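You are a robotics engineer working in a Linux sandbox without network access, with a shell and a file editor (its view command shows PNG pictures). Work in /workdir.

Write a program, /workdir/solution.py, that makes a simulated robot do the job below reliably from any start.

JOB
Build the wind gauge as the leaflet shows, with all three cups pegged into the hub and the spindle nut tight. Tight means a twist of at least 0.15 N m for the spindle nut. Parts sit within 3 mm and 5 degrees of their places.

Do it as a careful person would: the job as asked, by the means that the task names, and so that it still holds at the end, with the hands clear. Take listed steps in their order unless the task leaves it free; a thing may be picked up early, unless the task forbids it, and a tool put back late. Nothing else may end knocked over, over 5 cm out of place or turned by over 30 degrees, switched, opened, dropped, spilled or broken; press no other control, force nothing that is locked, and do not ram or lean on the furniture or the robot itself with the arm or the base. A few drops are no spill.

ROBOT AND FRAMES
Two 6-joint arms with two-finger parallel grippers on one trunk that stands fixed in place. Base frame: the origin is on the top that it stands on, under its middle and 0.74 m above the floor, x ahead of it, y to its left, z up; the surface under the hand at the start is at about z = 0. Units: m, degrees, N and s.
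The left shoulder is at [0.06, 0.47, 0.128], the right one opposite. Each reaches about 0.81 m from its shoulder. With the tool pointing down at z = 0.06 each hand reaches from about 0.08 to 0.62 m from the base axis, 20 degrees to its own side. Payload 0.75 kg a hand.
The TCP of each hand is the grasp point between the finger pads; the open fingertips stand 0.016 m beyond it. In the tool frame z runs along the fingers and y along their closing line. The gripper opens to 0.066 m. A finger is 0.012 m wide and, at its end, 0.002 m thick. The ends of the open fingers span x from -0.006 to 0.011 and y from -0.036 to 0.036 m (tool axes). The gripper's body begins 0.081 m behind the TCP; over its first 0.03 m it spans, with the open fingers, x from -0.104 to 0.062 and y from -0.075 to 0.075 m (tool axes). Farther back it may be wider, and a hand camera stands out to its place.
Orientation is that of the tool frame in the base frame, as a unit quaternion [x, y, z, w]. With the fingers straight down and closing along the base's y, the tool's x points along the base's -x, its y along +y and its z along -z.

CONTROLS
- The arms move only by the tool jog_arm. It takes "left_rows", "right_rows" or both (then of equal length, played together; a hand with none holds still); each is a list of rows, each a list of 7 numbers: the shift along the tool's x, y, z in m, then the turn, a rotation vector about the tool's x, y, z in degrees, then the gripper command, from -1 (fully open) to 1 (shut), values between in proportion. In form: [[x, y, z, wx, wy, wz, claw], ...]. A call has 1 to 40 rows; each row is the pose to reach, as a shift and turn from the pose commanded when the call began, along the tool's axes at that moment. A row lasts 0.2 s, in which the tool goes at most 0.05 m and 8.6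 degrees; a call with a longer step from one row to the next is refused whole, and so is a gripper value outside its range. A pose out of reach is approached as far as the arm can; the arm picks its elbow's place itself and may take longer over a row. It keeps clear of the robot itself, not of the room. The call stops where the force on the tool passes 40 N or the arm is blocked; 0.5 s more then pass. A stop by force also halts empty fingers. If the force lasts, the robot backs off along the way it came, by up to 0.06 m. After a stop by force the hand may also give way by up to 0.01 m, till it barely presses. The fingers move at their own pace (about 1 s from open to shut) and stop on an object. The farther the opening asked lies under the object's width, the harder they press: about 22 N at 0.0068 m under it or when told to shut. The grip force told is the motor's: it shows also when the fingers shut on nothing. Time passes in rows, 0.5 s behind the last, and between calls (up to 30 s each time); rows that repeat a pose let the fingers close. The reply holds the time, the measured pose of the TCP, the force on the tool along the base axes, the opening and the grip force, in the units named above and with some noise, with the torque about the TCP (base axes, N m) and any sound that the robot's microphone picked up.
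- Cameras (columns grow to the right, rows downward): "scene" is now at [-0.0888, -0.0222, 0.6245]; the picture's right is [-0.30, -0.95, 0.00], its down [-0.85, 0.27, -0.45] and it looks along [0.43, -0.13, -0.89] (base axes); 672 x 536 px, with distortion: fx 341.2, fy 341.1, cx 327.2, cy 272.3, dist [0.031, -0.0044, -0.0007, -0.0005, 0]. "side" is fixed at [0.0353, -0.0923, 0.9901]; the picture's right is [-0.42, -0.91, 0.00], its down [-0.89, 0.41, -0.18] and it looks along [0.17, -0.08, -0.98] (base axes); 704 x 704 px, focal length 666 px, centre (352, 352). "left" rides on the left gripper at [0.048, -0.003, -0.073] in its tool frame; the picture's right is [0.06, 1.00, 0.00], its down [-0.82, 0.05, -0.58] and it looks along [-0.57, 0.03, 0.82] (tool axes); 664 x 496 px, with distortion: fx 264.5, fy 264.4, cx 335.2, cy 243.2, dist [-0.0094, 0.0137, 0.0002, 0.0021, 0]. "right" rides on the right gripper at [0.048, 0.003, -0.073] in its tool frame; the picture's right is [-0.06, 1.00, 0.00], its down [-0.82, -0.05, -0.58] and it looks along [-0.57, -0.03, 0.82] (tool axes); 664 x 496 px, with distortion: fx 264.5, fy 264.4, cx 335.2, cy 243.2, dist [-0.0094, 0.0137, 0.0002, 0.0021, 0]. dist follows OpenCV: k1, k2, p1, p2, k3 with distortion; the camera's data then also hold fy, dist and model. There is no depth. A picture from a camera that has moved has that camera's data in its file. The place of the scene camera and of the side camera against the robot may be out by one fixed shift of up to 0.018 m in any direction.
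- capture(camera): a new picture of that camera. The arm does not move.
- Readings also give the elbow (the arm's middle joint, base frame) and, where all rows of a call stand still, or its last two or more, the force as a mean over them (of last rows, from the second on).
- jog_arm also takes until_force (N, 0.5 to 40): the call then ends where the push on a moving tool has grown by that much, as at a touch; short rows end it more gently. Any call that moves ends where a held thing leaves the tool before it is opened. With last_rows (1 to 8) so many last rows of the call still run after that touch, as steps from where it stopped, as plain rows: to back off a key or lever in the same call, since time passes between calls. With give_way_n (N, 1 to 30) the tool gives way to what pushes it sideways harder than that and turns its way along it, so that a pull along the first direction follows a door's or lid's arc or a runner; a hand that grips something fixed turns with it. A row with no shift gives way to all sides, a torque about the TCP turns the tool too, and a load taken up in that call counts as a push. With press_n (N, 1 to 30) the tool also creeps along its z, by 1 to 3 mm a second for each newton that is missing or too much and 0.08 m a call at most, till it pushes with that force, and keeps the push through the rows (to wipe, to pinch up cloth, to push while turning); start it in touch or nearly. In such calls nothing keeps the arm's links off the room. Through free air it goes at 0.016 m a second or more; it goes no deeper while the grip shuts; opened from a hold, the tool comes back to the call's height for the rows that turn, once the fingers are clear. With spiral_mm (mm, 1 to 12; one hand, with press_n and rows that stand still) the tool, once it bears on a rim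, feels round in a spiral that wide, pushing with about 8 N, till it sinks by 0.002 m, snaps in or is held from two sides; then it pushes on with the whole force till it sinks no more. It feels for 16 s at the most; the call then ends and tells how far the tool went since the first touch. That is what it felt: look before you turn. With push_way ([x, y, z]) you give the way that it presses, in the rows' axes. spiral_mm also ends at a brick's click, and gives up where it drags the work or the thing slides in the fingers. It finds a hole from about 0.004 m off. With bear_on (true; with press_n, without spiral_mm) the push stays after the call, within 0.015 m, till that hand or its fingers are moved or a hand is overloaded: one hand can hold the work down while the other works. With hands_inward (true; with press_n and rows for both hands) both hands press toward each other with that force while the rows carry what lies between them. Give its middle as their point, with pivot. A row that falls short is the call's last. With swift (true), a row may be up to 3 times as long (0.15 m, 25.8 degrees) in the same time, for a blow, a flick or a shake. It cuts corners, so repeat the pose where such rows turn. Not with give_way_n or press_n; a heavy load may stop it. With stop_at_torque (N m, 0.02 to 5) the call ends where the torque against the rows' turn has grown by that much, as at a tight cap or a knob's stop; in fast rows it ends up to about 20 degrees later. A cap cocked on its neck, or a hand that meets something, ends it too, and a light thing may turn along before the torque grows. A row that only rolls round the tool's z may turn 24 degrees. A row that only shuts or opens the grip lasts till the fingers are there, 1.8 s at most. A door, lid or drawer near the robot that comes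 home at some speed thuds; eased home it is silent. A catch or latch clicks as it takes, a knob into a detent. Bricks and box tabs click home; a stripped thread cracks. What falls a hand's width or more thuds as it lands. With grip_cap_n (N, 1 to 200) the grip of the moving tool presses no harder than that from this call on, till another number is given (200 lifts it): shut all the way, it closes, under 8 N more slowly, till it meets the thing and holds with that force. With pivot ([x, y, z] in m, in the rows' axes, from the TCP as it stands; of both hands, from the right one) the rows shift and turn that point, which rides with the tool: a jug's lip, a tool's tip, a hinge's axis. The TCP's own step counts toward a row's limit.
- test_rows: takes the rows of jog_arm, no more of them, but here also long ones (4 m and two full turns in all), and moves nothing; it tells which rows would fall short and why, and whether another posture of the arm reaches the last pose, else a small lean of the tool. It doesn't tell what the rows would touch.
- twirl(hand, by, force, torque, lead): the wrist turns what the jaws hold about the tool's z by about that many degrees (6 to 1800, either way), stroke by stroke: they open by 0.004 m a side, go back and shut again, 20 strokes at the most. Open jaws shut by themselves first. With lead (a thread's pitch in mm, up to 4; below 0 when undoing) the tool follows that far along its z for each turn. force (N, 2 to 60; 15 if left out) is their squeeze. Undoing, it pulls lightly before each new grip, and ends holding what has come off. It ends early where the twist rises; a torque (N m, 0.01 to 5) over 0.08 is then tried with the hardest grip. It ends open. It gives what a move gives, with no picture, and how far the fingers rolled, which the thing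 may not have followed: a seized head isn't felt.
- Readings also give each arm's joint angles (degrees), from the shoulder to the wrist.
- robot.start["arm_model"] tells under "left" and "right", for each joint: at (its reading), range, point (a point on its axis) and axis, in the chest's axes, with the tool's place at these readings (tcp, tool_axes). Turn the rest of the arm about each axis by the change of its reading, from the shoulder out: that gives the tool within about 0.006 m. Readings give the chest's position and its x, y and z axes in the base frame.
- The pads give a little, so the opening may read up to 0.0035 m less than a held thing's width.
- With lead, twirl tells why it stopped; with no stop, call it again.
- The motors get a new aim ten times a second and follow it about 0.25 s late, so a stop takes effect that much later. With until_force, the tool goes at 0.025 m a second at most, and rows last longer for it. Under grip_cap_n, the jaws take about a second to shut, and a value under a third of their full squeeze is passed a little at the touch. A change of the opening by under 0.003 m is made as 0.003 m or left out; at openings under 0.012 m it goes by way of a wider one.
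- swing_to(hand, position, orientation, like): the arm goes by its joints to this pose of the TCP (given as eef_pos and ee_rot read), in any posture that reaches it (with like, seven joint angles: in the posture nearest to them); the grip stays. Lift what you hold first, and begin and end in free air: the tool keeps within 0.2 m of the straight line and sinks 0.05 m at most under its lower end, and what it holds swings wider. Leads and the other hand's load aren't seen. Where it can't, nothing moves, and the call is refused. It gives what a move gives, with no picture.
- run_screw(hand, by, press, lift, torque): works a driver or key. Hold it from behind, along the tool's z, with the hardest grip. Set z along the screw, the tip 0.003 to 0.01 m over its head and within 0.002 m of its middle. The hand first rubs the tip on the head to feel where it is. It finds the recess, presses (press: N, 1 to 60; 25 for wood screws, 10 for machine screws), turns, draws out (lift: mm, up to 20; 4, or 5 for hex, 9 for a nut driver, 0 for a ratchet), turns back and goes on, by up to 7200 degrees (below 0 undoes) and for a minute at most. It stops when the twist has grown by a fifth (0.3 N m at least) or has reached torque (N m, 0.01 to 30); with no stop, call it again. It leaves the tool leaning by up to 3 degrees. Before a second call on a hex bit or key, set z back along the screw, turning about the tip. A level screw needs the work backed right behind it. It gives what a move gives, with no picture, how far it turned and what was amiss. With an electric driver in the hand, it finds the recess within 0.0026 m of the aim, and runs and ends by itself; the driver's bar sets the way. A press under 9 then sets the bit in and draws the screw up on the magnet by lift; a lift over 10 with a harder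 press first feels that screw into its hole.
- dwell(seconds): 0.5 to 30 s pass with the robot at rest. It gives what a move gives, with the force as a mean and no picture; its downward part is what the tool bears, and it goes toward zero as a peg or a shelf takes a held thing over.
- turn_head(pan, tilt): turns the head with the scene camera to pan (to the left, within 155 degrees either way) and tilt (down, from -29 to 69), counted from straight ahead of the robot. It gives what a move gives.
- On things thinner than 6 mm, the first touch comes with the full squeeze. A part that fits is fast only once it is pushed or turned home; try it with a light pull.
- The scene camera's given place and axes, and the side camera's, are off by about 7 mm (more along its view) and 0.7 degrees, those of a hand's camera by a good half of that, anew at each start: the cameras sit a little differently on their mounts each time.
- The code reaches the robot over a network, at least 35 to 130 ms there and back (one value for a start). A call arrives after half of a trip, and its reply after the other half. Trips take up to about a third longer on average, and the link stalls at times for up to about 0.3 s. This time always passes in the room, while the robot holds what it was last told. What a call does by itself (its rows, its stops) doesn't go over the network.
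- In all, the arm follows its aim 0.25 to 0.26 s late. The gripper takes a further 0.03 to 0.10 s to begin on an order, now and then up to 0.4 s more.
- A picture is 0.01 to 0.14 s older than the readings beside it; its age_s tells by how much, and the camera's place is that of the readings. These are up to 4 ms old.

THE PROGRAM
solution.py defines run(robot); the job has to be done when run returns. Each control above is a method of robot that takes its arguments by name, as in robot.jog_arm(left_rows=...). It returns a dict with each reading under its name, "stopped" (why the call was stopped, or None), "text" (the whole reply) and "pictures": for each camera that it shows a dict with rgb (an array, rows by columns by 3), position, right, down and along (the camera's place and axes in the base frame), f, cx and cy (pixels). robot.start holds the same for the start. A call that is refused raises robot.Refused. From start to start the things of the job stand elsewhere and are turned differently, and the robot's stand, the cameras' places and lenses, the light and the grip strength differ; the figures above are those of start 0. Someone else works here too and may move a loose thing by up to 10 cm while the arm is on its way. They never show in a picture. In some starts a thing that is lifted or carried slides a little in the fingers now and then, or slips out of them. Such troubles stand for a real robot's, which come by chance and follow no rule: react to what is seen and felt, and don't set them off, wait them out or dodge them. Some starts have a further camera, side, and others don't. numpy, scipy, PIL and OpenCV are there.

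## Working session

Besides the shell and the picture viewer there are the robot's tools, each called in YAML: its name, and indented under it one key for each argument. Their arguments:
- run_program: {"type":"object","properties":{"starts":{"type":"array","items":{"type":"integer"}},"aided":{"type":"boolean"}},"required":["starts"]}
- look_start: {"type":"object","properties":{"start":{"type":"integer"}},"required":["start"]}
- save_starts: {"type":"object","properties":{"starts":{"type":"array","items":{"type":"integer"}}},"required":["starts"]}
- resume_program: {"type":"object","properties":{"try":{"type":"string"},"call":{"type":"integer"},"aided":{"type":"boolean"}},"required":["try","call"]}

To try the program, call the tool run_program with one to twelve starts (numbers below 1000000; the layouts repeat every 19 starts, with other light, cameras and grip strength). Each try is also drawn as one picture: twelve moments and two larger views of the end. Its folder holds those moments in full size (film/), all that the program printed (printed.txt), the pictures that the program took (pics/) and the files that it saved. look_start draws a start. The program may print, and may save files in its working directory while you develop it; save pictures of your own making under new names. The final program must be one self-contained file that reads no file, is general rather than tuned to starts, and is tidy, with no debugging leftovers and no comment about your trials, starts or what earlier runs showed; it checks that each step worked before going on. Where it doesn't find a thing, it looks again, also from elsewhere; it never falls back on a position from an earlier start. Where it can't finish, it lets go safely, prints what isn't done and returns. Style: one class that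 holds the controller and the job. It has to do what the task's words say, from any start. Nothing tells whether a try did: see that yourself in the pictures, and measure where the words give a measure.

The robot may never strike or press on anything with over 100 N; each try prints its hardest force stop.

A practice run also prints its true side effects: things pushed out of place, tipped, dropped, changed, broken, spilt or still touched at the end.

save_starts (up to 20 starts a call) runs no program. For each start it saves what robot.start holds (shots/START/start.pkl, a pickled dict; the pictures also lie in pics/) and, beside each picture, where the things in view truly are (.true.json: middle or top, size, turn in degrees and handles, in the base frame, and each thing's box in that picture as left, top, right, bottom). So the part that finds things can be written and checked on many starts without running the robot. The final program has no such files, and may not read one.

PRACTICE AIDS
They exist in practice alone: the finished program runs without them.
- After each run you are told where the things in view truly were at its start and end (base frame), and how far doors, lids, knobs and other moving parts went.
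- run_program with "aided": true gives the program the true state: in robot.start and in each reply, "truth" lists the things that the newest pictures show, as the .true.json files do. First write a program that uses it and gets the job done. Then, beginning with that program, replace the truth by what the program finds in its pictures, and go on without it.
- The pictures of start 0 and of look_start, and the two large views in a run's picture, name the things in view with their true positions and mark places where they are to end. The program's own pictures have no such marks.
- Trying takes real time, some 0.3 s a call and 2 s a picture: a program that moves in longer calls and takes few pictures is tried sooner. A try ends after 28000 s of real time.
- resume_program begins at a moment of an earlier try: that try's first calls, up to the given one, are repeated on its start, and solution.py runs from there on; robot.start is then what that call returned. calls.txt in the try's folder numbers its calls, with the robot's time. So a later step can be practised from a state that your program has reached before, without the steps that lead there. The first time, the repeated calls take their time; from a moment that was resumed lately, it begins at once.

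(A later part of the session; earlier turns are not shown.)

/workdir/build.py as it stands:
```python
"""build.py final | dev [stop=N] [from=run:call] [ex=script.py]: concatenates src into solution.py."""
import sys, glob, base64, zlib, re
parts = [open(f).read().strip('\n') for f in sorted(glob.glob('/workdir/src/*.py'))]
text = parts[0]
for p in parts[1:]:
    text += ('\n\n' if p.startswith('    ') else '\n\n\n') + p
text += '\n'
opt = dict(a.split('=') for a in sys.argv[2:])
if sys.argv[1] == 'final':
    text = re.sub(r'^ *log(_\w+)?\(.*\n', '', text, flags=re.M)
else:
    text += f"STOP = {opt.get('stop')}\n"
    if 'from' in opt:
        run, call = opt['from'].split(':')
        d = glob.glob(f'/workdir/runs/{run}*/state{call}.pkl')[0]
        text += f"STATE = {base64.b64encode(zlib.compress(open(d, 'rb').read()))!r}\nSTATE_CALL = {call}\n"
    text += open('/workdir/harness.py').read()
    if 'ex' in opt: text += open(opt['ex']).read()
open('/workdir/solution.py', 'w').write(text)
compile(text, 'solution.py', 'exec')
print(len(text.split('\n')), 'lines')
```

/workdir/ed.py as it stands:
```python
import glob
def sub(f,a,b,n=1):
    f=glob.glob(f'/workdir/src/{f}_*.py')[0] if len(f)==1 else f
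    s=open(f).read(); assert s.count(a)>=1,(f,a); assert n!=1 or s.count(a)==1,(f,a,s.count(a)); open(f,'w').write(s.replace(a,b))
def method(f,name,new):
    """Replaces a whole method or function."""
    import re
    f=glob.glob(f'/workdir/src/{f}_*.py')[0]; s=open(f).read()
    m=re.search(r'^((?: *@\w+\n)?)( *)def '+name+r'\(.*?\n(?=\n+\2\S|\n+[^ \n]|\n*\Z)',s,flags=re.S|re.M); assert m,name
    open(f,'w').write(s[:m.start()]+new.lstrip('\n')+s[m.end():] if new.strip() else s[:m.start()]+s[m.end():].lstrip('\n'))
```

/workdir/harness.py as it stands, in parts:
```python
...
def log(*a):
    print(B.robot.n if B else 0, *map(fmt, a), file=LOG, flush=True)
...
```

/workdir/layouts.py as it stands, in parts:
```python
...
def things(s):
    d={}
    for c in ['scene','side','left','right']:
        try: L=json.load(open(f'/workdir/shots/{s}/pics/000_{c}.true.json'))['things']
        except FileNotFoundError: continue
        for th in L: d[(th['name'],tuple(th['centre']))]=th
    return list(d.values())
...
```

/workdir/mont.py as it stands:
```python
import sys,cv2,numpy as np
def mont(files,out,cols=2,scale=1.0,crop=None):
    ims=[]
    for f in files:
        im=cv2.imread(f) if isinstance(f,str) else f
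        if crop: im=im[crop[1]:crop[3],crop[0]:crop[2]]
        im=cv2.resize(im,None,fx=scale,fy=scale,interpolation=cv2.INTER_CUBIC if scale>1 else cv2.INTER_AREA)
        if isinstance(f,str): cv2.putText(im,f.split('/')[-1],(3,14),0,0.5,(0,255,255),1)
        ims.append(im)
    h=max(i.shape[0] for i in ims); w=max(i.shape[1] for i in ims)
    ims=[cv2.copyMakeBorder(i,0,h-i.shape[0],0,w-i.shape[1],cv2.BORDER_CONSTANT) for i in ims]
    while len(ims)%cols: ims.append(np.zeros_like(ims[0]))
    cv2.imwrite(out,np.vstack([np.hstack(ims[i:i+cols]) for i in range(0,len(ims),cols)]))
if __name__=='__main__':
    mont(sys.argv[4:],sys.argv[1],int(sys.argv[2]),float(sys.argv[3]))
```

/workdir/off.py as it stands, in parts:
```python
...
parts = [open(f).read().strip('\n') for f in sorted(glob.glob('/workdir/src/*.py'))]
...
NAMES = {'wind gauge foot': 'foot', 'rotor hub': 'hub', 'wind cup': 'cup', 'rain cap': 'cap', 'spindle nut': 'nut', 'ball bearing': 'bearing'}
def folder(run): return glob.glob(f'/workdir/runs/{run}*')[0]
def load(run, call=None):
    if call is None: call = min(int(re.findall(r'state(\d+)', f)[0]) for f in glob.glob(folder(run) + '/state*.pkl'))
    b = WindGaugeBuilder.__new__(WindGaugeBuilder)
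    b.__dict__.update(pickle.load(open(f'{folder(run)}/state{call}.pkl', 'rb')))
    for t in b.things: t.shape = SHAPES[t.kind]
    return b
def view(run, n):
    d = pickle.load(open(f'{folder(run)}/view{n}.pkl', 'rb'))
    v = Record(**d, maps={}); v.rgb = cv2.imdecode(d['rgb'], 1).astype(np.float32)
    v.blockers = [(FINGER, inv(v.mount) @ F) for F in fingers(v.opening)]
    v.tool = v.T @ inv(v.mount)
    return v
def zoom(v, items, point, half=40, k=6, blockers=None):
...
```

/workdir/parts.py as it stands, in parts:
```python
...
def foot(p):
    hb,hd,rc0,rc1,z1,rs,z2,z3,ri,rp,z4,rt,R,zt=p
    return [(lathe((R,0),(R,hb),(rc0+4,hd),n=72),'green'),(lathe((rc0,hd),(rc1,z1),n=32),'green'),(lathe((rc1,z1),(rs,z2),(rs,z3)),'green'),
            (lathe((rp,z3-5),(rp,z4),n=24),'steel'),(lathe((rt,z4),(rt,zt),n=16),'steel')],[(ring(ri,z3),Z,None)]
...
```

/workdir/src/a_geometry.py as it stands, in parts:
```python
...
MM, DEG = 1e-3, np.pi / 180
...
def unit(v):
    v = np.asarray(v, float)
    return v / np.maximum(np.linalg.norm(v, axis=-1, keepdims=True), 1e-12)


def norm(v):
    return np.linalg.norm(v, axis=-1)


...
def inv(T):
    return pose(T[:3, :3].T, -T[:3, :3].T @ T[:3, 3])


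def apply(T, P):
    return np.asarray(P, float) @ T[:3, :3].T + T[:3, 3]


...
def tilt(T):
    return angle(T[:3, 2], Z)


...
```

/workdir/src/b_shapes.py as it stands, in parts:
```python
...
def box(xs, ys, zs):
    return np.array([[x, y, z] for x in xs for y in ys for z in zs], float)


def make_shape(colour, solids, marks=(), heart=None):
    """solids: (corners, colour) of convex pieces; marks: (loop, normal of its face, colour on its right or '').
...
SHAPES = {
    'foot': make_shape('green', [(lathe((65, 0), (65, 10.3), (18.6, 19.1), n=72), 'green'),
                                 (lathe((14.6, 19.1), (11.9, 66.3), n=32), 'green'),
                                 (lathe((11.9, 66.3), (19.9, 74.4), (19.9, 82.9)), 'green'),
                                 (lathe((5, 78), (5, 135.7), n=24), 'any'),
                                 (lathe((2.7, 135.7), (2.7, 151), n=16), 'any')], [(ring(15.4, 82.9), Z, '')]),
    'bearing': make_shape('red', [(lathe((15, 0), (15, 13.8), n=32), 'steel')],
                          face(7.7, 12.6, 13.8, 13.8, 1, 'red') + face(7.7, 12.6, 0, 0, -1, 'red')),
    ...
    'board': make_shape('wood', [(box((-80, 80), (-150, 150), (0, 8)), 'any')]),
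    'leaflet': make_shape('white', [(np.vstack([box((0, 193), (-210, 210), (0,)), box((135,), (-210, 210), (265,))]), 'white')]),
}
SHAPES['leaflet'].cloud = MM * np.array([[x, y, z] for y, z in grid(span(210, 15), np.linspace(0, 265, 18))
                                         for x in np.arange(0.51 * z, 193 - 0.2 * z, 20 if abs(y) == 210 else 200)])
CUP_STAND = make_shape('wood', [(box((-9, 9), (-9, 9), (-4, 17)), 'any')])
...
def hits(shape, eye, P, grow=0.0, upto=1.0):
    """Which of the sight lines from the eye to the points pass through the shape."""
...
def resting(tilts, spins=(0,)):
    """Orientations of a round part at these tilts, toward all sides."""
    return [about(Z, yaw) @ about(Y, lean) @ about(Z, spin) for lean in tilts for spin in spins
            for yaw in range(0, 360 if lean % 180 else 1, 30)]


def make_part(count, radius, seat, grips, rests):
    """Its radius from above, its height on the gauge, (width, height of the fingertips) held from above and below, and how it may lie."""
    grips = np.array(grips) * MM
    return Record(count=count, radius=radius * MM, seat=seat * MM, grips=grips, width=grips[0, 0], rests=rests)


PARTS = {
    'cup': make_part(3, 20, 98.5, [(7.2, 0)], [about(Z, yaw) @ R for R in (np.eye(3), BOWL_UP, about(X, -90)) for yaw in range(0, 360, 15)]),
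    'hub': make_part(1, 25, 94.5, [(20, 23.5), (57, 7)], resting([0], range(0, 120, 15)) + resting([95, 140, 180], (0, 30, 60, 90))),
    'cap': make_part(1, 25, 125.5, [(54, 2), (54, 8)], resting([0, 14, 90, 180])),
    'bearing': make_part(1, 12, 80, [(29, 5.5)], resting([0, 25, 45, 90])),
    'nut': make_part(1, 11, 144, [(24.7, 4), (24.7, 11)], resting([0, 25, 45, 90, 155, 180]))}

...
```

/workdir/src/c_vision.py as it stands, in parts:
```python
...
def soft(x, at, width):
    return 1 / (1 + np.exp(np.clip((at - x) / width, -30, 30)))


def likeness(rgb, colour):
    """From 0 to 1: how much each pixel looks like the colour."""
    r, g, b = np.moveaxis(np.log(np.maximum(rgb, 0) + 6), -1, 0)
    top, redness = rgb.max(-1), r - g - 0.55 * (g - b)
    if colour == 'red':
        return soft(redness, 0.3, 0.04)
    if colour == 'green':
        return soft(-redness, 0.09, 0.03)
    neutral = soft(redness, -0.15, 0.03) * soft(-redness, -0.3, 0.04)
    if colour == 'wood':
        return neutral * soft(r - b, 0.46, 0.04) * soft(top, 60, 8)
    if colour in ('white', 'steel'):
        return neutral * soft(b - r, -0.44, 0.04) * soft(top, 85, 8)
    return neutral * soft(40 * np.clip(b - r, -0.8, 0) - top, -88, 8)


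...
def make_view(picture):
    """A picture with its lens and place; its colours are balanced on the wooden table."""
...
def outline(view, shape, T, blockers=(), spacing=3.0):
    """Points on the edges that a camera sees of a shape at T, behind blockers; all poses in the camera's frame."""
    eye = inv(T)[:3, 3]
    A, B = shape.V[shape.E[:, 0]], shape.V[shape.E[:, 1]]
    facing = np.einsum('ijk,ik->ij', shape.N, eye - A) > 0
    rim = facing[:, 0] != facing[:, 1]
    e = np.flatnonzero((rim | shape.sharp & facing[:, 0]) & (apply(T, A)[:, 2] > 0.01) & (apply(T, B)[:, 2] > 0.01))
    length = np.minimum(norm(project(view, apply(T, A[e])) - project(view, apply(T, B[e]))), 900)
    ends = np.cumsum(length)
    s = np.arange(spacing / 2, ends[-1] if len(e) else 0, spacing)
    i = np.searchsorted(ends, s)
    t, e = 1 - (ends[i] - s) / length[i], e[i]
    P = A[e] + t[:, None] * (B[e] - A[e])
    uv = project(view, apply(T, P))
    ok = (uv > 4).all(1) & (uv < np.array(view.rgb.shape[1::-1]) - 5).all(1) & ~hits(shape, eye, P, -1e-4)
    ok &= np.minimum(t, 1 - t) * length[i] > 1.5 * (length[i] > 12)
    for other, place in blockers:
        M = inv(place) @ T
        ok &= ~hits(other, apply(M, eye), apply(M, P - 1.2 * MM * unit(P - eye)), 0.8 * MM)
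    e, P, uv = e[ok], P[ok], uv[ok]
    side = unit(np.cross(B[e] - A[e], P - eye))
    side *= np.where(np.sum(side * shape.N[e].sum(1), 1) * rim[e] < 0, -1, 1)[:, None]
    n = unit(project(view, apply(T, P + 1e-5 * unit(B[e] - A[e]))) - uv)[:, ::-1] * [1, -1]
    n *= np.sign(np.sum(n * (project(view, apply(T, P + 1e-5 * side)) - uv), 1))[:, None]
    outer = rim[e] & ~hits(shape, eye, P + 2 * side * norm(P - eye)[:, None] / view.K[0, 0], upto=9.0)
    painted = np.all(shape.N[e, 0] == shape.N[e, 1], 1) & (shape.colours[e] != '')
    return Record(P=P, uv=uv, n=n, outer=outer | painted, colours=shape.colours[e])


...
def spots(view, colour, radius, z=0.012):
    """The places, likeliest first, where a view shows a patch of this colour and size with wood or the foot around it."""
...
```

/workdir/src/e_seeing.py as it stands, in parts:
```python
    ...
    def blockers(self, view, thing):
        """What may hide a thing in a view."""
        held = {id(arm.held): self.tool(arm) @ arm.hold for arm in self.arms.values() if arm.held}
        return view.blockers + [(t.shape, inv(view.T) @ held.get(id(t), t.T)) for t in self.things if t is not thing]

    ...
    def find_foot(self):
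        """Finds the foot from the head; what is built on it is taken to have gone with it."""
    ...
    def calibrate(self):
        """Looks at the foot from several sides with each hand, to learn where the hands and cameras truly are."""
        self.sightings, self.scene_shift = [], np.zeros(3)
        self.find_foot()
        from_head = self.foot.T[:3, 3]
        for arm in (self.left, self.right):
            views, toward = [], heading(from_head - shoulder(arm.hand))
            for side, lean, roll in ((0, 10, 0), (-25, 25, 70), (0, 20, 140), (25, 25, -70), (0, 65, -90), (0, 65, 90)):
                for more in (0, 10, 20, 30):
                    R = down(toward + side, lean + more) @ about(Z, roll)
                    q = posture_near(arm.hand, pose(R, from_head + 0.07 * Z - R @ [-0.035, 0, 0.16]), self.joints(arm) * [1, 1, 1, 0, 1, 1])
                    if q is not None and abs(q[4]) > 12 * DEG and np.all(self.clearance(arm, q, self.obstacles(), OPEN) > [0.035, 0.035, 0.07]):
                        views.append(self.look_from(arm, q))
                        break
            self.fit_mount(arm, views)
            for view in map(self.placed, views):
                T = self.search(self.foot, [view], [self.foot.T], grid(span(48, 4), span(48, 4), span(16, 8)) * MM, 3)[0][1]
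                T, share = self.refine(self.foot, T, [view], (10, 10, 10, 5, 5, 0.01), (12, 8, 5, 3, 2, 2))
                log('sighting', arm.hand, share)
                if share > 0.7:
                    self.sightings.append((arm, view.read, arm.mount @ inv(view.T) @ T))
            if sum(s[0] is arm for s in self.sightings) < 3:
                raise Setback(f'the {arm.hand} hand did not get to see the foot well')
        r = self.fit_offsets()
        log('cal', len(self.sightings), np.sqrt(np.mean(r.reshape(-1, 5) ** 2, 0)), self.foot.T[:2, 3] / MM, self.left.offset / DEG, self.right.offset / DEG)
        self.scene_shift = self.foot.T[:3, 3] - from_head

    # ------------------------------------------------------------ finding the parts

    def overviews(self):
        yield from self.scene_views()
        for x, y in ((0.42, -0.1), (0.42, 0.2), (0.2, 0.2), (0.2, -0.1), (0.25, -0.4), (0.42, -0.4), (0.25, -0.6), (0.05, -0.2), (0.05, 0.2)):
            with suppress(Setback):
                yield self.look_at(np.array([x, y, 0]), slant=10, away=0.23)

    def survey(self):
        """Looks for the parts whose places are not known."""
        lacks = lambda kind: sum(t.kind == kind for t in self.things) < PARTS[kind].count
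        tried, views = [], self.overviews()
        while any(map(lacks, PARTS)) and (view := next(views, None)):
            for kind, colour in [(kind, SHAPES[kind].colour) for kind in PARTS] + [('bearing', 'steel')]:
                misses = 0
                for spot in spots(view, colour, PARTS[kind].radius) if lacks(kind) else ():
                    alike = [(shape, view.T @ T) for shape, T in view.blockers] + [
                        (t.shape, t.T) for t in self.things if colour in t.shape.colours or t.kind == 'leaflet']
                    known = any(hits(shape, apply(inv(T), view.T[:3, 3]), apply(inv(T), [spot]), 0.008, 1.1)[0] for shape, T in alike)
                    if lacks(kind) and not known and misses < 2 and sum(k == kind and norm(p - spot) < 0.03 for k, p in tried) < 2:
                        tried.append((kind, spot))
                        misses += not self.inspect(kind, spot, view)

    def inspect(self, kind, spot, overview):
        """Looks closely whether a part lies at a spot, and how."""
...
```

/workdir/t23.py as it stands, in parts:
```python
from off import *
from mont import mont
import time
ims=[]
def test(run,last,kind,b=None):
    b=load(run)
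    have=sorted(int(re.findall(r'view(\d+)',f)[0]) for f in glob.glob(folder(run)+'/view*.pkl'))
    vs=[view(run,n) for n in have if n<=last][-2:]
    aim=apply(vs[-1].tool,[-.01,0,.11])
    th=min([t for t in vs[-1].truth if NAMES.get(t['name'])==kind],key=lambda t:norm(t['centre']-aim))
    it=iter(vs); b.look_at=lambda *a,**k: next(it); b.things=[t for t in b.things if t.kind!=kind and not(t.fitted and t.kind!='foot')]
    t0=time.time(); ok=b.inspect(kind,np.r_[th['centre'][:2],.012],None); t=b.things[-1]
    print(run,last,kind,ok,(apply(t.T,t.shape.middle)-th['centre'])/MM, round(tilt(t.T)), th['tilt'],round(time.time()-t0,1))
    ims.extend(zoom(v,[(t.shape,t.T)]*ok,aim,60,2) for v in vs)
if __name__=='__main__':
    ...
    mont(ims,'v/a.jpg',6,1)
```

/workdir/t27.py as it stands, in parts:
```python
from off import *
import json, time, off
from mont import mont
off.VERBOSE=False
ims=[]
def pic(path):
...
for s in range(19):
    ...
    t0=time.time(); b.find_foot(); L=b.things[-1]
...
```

View /workdir/v/a.jpg

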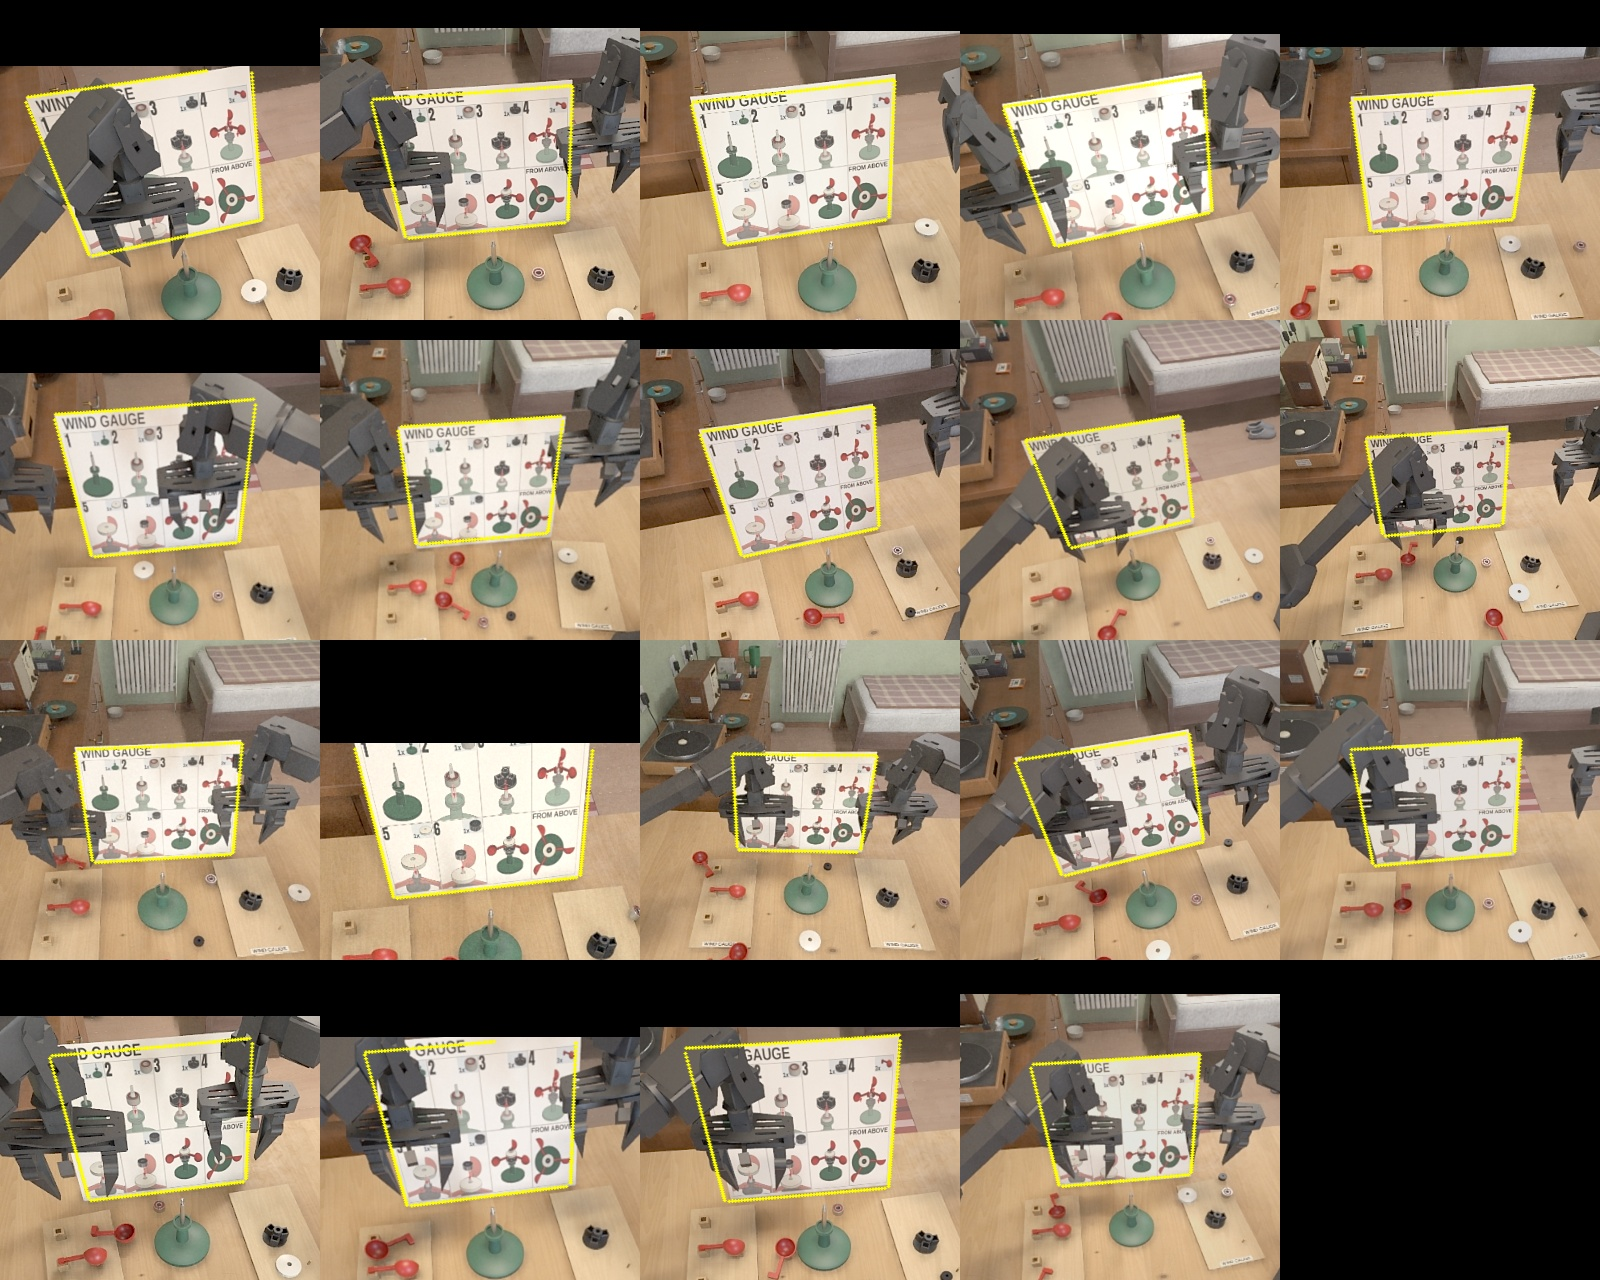

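```bash
cd /workdir && python3 - <<'E'
from ed import *
sub('b',"box((135,), (-210, 210), (265,))","box((143,), (-210, 210), (265,))")
sub('b',"np.arange(0.51 * z, 193 - 0.2 * z,","np.arange(0.54 * z - 5, 193 - 0.18 * z,")
sub('e',"        self.scene_shift = self.foot.T[:3, 3] - from_head\n","        self.scene_shift = self.foot.T[:3, 3] - from_head\n        self.parts('leaflet', False)[0].T[:3, 3] += self.scene_shift\n")
E
python3 t27.py | awk '{print}' | cut -c1-100 | head -8
cat > t28.py <<'E'
from off import *
import json, time, off
off.VERBOSE=False
# rank of true spots in start pictures
for s in range(19):
    st=pickle.load(open(f'shots/{s}/start.pkl','rb')); v=make_view(st['pictures']['scene'])
    tr=json.load(open(f'shots/{s}/pics/000_scene.true.json')); tr=tr if isinstance(tr,list) else tr['things']
    b=load('024',202); b.things=[]; b.foot=None; b.scene_views=lambda: iter([v])
    b.find_foot(); L=b.things[-1]
    out=[]
    for kind,colour in [(k,SHAPES[k].colour) for k in PARTS]+[('bearing','steel')]:
        txt=''
        for sp in spots(v,colour,PARTS[kind].radius):
            if hits(L.shape,apply(inv(L.T),v.T[:3,3]),apply(inv(L.T),[sp]),0.008,1.1)[0]: continue
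            th=min([t for t in tr if t['name'] in NAMES],key=lambda t:norm(np.array(t['centre'][:2])-sp[:2])-0.03*(NAMES[t['name']]=='cup'))
            d=norm(np.array(th['centre'][:2])-sp[:2])-0.03*(NAMES[th['name']]=='cup')
            txt+= '.' if d>0.05 else (NAMES[th['name']][0].upper() if NAMES[th['name']]==kind else {'cup':'u','cap':'a'}.get(NAMES[th['name']],NAMES[th['name']][0]))
        out.append(f'{kind}:{txt:9}')
    print(s,*out)
E
python3 t28.py; python3 t23.py
```

```text
0 [332.  -61.5] [596.8 -76.4 132.5] -91 ([0.603, -0.064, 0.133], -91.0) 0.3
1 [345.8 -39.8] [616.5 -36.2 132.5] -91 ([0.602, -0.05, 0.133], -90.0) 0.3
2 [ 332.9 -149.7] [ 602.  -143.4  132.5] -89 [] 0.3
3 [331.  -79.1] [607.3 -91.8 132.5] -89 ([0.612, -0.061, 0.133], -89.0) 0.3
4 [ 352.1 -116.9] [ 625.5 -133.4  132.5] -88 ([0.606, -0.117, 0.133], -88.0) 0.3
5 [260.  -51.9] [529.5 -47.3 132.5] -89 ([0.56, -0.046, 0.133], -89.0) 0.3
6 [ 335.4 -137.6] [ 607.6 -132.5  132.5] -91 ([0.602, -0.15, 0.133], -90.0) 0.3
7 [ 363.2 -141. ] [ 636.8 -143.3  132.5] -91 ([0.604, -0.154, 0.133], -91.0) 0.3
0 cup:CCCCCCb   hub:Hn.......................f. cap:C.uu.........h.....b.... bearing:uBuuuuuu  nut:N....ub.......hh.h........................... bearing:u...Ba..........a..............u........h.f
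1 cup:CCCCCCb   hub:H.n.................. cap:C.b...........h.... bearing:uuuBuu.n  nut:N......h.h...bh.................. bearing:..B.aa.a.....................f..u..Bh..
2 cup:CCCCCCb   hub:H.n.................. cap:C...b........ bearing:uuuBuuuuun nut:N....hh......h.....b.......... bearing:.....B.aaa.............B.....h
3 cup:CCCCCCb   hub:H..n..................... cap:C..b.u.......... bearing:uuuBuuu   nut:N.........h.............h..........b. bearing:...u..Baaahu................
4 cup:CCCCCCb   hub:Hn..................... cap:C.......b..f..... bearing:uuuBuuuu  nut:N.....h...b....h................. bearing:....B.........f.aa.a...h.........
5 cup:CCCCCC.b  hub:H...n.................. cap:C....ub...........h... bearing:uuuuuuuB. nut:N..fhh...h........................... bearing:B....f.aa....................h....
6 cup:CCCCCCb   hub:H....n................. cap:C........b bearing:uuuBuuuuu nut:N.....hhh............................ bearing:.......Baaa.....
7 cup:CCCCCCb   hub:H...n............ cap:Cn..b..........f.........b. bearing:uuuuuuuB  nut:N.......h....b...b............... bearing:.B..fua.a.........n..u...B.........
8 cup:CCCCCC    hub:.Hn........................ cap:C..........b................uf. bearing:uuuuuuuu  nut:N.....................h............... bearing:....B..a.a.f....h.B.........................B...
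9 cup:CCCCCCb   hub:H.....n.......................... cap:C..b.......n.h...... bearing:uuuBuuuuu nut:N.u....u..........h..h.......................u.. bearing:B....n.....f.aaf..........B...h..
10 cup:CCCCCCb   hub:H..n...........u.......u...u cap:Cb...............h.. bearing:uuuuuuBn  nut:N.u..h.hh.............u....b.............. bearing:B......aaa................hu......
11 cup:CCCCCCbn  hub:Hn................... cap:C.ub.......................hh bearing:uuuuBuun. nut:Nhhh..............u..............b bearing:B.........aa.......................h...
12 cup:CCCCCCb   hub:H.n.................... cap:C..u.b..n....... bearing:uuBuuuuun nut:N.............h....h..........u..... bearing:.u.nBnaa.....h.....................
13 cup:CCCCCCb   hub:H.n........................ cap:C............b.n.......h. bearing:uuuBuuuu  nut:N....h.......h...h.................. bearing:....B..aaa.n........f..........n....h.....
14 cup:CCCCCCb   hub:H..n................ cap:C..buu..............h. bearing:uuuBuuu   nut:.N.hh........h...............b.... bearing:.B.u.a...a....uu...........a..f............h.h.
15 cup:CCCCCCb   hub:H...n.................... cap:C.....b..h....f bearing:uuuBuuuuuu nut:N......b...hh.........h.............. bearing:..u.B...Baf...a...........h......
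16 cup:CCCCCbC   hub:H..n................. cap:C......................... bearing:uuBuuuuuu nut:N....bh.h...................... bearing:..B.....................a..aaB.........f.....
17 cup:CCCCCCb   hub:H....nn................ cap:C.n.b...........h...n.f bearing:uuuBuuuu  nut:N.......fhh.......h.......b........... bearing:....BaBa...................n..............hn.
18 cup:CCCCCC    hub:H....n.................. cap:Cb.u..n................h..... bearing:uuuuuuuu  nut:N......h.......h.....h................. bearing:Bnu....................aa..............f.....h....
   glance bearing [ 445. -414.   12.] 0.30025768280029297
   inspect 0.71 [0.7, 0.71, 0.24, 0.19, 0.17, 0.21, 0.24] 0.33
024 184 bearing True [-4.1 -0.6 -1.3] 91 90 0.7
   glance hub [ 338. -575.   12.] 0.5187365066173465
   inspect 0.97 [0.97, 0.67, 0.35, 0.39, 0.38, 0.32, 0.28, 0.39] 0.64
024 190 hub True [-4.2  0.1 -2.8] 140 140 2.5
   glance cap [ 421. -245.   12.] 0.6803018998126594
   inspect 0.9 [0.61, 0.62, 0.9, 0.85, 0.13, 0.14] 0.66
024 196 cap True [-4.  -0.3 -1.8] 180 180 0.6
   glance nut [ 205. -250.   12.] 0.763972893739358
   inspect 0.93 [0.87, 0.85, 0.93, 0.85, 0.76, 0.66, 0.76, 0.71, 0.52, 0.42] 0.77
024 202 nut True [-4.1  0.4 -0.7] 179 180 0.8
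   glance cap [401.  20.  12.] 0.6648227925203285
   inspect 0.96 [0.96, 0.89, 0.6, 0.6, 0.13, 0.1] 0.63
023_start5 77 cap True [-5.4  2.  -0.9] 0 0 0.8
   glance cap [ 309. -184.   12.] 0.6145291761918501
   inspect 0.93 [0.57, 0.93, 0.54, 0.6, 0.12, 0.15] 0.59
023_start0 86 cap True [-4.5  0.4 -1.3] 12 12 0.7
   glance nut [ 180. -357.   12.] 0.6787198976028798
   inspect 0.96 [0.96, 0.64, 0.57, 0.49, 0.54, 0.58, 0.59, 0.58, 0.61, 0.41] 0.64
023_start8 94 nut True [-1.7  5.6 -2.4] 46 46 0.9
   glance nut [ 162. -112.   12.] 0.7249730283563788
   inspect 0.96 [0.85, 0.71, 0.96, 0.81, 0.8, 0.83, 0.78, 0.69, 0.37, 0.37] 0.71
023_start0 100 nut True [-3.6  0.5  0. ] 0 0 0.9
   glance cup [318. 162.  12.] 0.6431091770981298
   inspect 0.94 [0.94, 0.48, 0.48, 0.25] 0.63
023_start0 70 cup True [-3.  -0.2 -1.7] 2 1 1.2
```

```bash
cd /workdir && python3 - <<'E'
from ed import *
sub('c',"""    if colour in ('white', 'steel'):
        return neutral * soft(b - r, -0.44, 0.04) * soft(top, 85, 8)
""","""    if colour in ('white', 'steel'):
        return neutral * soft(b - r, -0.44, 0.04) * soft(top, 85, 8) + (colour == 'steel') * soft(redness, 0.2, 0.04)
""")
E
sed -i "s/for kind,colour in \[(k,SHAPES\[k\].colour) for k in PARTS\]+\[('bearing','steel')\]/for kind,colour in [('bearing','red'),('bearing','steel')]/" t28.py; python3 t28.py
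```

```text
0 bearing:uBuuuuuu  bearing:Buuuu.................uuu.ua.na......................u...............h............h.u.............f...............
1 bearing:uuuBuu.n  bearing:Buuu...aauu.............an...........h...uh....f.........................
2 bearing:uuuBuuuuun bearing:Buuu......nuuuuuaaa...............Bh...h..u.B.......
3 bearing:uuuBuuu   bearing:uuuB....u.uuunaauh.........au.....................n..........u........
4 bearing:uuuBuuuu  bearing:Buuu..............uuuu...fu...naaaa.h........n.B......B..............................................................................
5 bearing:uuuuuuuB. bearing:Buu....uufuu.u.....ua.n.a..............h....n......hh......
6 bearing:uuuBuuuuu bearing:Buuu.......uuuuaaa...n......uh......
7 bearing:uuuuuuuB  bearing:Buuu...fuuauuu.ua..............B......u........................................h........u..u..............u...h......u....
8 bearing:uuuuuuuu  bearing:uuu...B.u.u..uu.....a...a....f....n...h..B......................B........
9 bearing:uuuBuuuuu bearing:Buuu...n...uu.uu...uufaa.f.......h..u......h.u........
10 bearing:uuuuuuBn  bearing:Buuu........u...u..an.u.aa..u.............u..h..u.............h........u..................
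11 bearing:uuuuBuun. bearing:Buuu..........n..uuau..a...........................h...h..........................Bu..
12 bearing:uuBuuuuun bearing:Buuu.u.nnnuuaau......h...............B.......................................u..........u...........
13 bearing:uuuBuuuu  bearing:Buuu......uuua.a.a..n..u.....f.........uh..n.h............................n.......................
14 bearing:uuuBuuu   bearing:Buu.u..u..uu.......a......a.u..n........a....f..u.h.h..........f............h..
15 bearing:uuuBuuuuuu bearing:Bu.u..u.B.uu.uuuu..a.nf..a........u..h......u.huu...............
16 bearing:uuBuuuuuu bearing:Buu..Bu.......................uuuauaa..nu.........f.............................
17 bearing:uuuBuuuu  bearing:Buuu....Buuauu..a...............n...........u........hh.......n....h..........
18 bearing:uuuuuuuu  bearing:Buuunu.................u...uu.......uu.....a.a.....f........h...........................
```

```bash
cd /workdir && python3 - <<'E'
from ed import *
sub('b',"'bearing': make_shape('red',","'bearing': make_shape('steel',")
sub('b',"""    'bearing': make_part(1, 12, 80, [(29, 5.5)], resting([0, 25, 45, 90])),
    'nut': make_part(1, 11, 144, [(24.7, 4), (24.7, 11)], resting([0, 25, 45, 90, 155, 180]))}""",
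"""    'nut': make_part(1, 11, 144, [(24.7, 4), (24.7, 11)], resting([0, 25, 45, 90, 155, 180])),
    'bearing': make_part(1, 12, 80, [(29, 5.5)], resting([0, 25, 45, 90]))}""")
method('e','survey','''
    def survey(self):
        """Looks for the parts whose places are not known."""
        lacks = lambda kind: sum(t.kind == kind for t in self.things) < PARTS[kind].count
        missed, views = [], self.overviews()
        while any(map(lacks, PARTS)) and (view := next(views, None)):
            for kind in filter(lacks, PARTS):
                patience = len(missed) + 4
                for spot in spots(view, SHAPES[kind].colour, PARTS[kind].radius):
                    known = any(hits(shape, inv(T)[:3, 3], apply(inv(view.T @ T), [spot]), 0.007, 1.1)[0] for shape, T in self.blockers(view, self.foot))
                    if lacks(kind) and not known and len(missed) < patience and sum(k == kind and norm(p - spot) < 0.04 for k, p in missed) < 2:
                        if not self.inspect(kind, spot, view):
                            missed.append((kind, spot))
''')
E
cat >> t23.py <<'E'
    ims.clear()
    for a in (('025',227,'bearing'),):
        b=load('024',202); b.things=[t for t in b.things if t.kind!='bearing']
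        for pair in ((227,278),(278,227),(452,227)):
            vs=[view('025',n) for n in pair]; it=iter(vs); b.look_at=lambda *a,**k: next(it)
            ok=b.inspect('bearing',np.array([.4325,-.4125,.012]),None); t=b.things.pop() if ok else None
            print(pair,ok,ok and (apply(t.T,t.shape.middle)/MM,tilt(t.T)))
            ims.extend(zoom(v,[(t.shape,t.T)] if ok else [],np.array([.44,-.418,.015]),40,3) for v in vs)
    for run in ('023_start0','023_start5','023_start8','023_start15'):
        n=int([l for l in open(folder(run)+'/log.txt') if 'inspect bearing' in l][-1].split()[0]); test(run,n,'bearing')
    mont(ims,'v/a.jpg',6,1)
E
python3 t23.py | tail -22
```

```text
023_start0 70 cup True [-3.  -0.1 -1.6] 2 1 1.3
   glance bearing [ 432.5 -412.5   12. ] 0.22062105958054706
   inspect 0.5 [0.49, 0.5, 0.16, 0.12, 0.14, 0.11, 0.13] 0.26
(227, 278) False False
   glance bearing [ 432.5 -412.5   12. ] 0.23103212001847057
   inspect 0.49 [0.49, 0.49, 0.16, 0.16, 0.15, 0.11, 0.15] 0.25
(278, 227) False False
   glance bearing [ 432.5 -412.5   12. ] 0.21351454797245206
   inspect 0.48 [0.47, 0.48, 0.14, 0.19, 0.14, 0.18, 0.14] 0.24
(452, 227) False False
   glance bearing [ 230. -413.   12.] 0.5528262051669034
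   inspect 0.9 [0.9, 0.65, 0.62, 0.53, 0.55, 0.26, 0.29] 0.64
023_start0 94 bearing True [-5.1  0.2 -2. ] 0 0 0.8
   glance bearing [ 290. -168.   12.] 0.46937065858107346
   inspect 0.8 [0.81, 0.46, 0.47, 0.36, 0.28, 0.22, 0.24] 0.6
023_start5 84 bearing True [-3.5  0.9 -1.2] 0 0 0.8
   glance bearing [ 406. -304.   12.] 0.6117408396834034
   inspect 0.89 [0.88, 0.49, 0.5, 0.42, 0.41, 0.32, 0.21] 0.57
023_start8 120 bearing True [-2.3  7.1 -2.2] 0 0 0.8
   glance bearing [452. -64.  12.] 0.487654067851879
   inspect 0.88 [0.88, 0.41, 0.45, 0.52, 0.35, 0.33, 0.35] 0.58
023_start15 88 bearing True [-0.3  3.1 -2.8] 0 0 0.8
```

View /workdir/v/a.jpg

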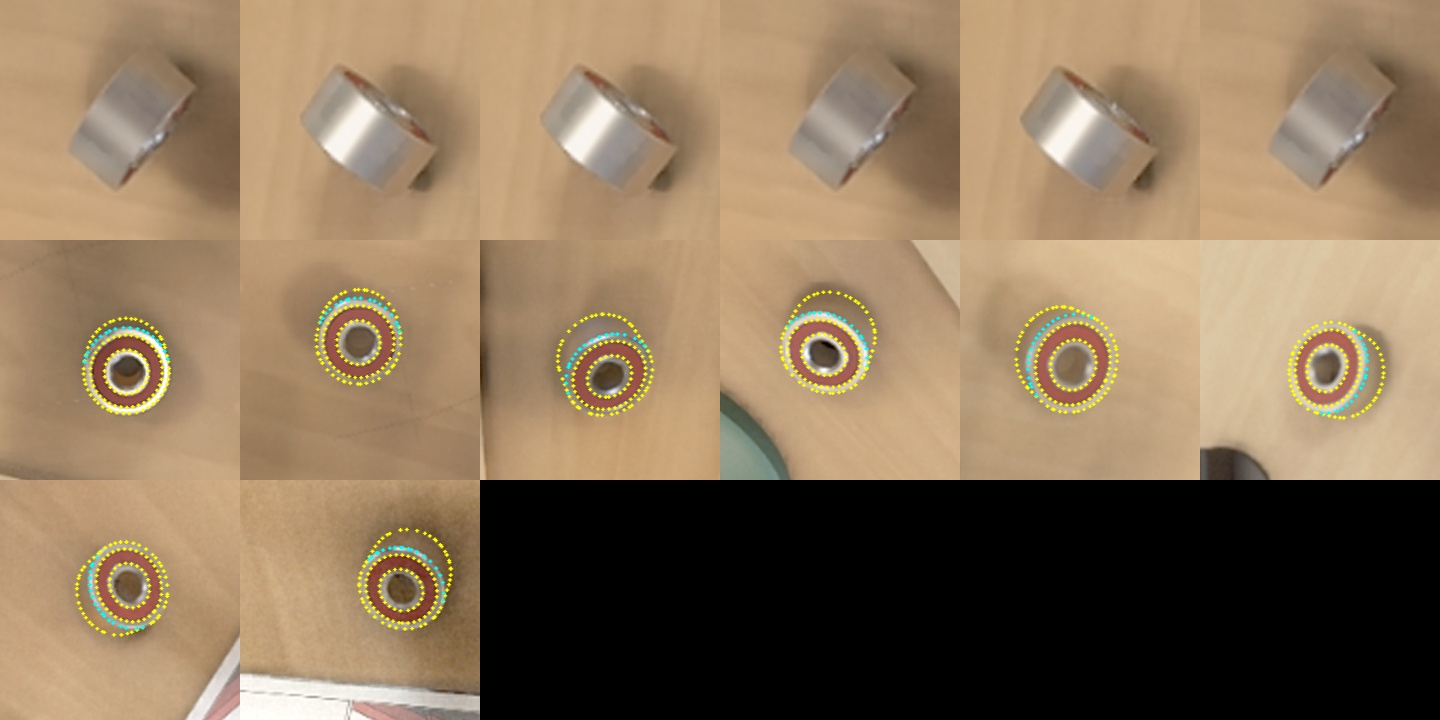

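```bash
cd /workdir && python3 - <<'E'
from ed import *
sub('c',"""    facing = np.einsum('ijk,ik->ij', shape.N, eye - A) > 0
""","""    painted = np.all(shape.N[:, 0] == shape.N[:, 1], 1) & (shape.colours != '')
    facing = np.einsum('ijk,ik->ij', shape.N, unit(eye - A)) > 0.3 * painted[:, None]
""")
sub('c',"""    painted = np.all(shape.N[e, 0] == shape.N[e, 1], 1) & (shape.colours[e] != '')
    return Record(P=P, uv=uv, n=n, outer=outer | painted,""","""    return Record(P=P, uv=uv, n=n, outer=outer | painted[e],""")
E
python3 t23.py | grep -v glance; python3 build.py dev from=024_start0:202
```

```text
   inspect 0.78 [0.78, 0.76, 0.25, 0.18, 0.23, 0.19, 0.2] 0.45
024 184 bearing True [-4.3 -0.6 -1. ] 91 90 0.7
   inspect 0.97 [0.97, 0.67, 0.35, 0.39, 0.38, 0.32, 0.28, 0.39] 0.64
024 190 hub True [-4.2  0.1 -2.8] 140 140 2.4
   inspect 0.9 [0.61, 0.62, 0.9, 0.85, 0.22, 0.15] 0.66
024 196 cap True [-4.  -0.3 -1.8] 180 180 0.6
   inspect 0.93 [0.87, 0.85, 0.93, 0.85, 0.76, 0.66, 0.76, 0.71, 0.51, 0.45] 0.77
024 202 nut True [-4.1  0.4 -0.7] 179 180 0.7
   inspect 0.96 [0.96, 0.89, 0.6, 0.6, 0.13, 0.12] 0.63
023_start5 77 cap True [-5.4  2.  -0.9] 0 0 0.7
   inspect 0.93 [0.57, 0.93, 0.54, 0.6, 0.07, 0.12] 0.59
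023_start0 86 cap True [-4.5  0.4 -1.3] 12 12 0.7
   inspect 0.96 [0.96, 0.64, 0.57, 0.49, 0.54, 0.58, 0.59, 0.58, 0.66, 0.44] 0.64
023_start8 94 nut True [-1.7  5.6 -2.4] 46 46 0.9
   inspect 0.96 [0.85, 0.71, 0.96, 0.81, 0.8, 0.83, 0.78, 0.69, 0.37, 0.37] 0.71
023_start0 100 nut True [-3.6  0.5  0. ] 0 0 0.9
   inspect 0.94 [0.94, 0.48, 0.48, 0.25] 0.63
023_start0 70 cup True [-3.  -0.1 -1.6] 2 1 1.3
   inspect 0.82 [0.82, 0.82, 0.27, 0.19, 0.14, 0.11, 0.13] 0.47
(227, 278) True (array([ 438.6, -418.7,   13.1]), np.float64(89.53435691324792))
   inspect 0.84 [0.84, 0.82, 0.22, 0.3, 0.14, 0.13, 0.15] 0.43
(278, 227) True (array([ 438.6, -418.8,   13.2]), np.float64(90.68461321433786))
   inspect 0.84 [0.82, 0.84, 0.26, 0.23, 0.09, 0.17, 0.12] 0.42
(452, 227) True (array([ 438.5, -418.8,   13.4]), np.float64(90.68375952803326))
   inspect 0.9 [0.9, 0.65, 0.62, 0.53, 0.55, 0.44, 0.47] 0.64
023_start0 94 bearing True [-5.1  0.2 -2. ] 0 0 0.8
   inspect 0.8 [0.81, 0.46, 0.4, 0.47, 0.49, 0.26, 0.27] 0.6
023_start5 84 bearing True [-3.5  0.9 -1.2] 0 0 0.8
   inspect 0.89 [0.88, 0.49, 0.5, 0.37, 0.42, 0.26, 0.26] 0.57
023_start8 120 bearing True [-2.3  7.1 -2.2] 0 0 0.8
   inspect 0.88 [0.88, 0.34, 0.35, 0.36, 0.53, 0.5, 0.33] 0.62
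023_start15 88 bearing True [-0.3  3.1 -2.8] 0 0 0.8
1573 lines
```

```bash
cd /workdir
python3 build.py dev
```

```text
1571 lines
```

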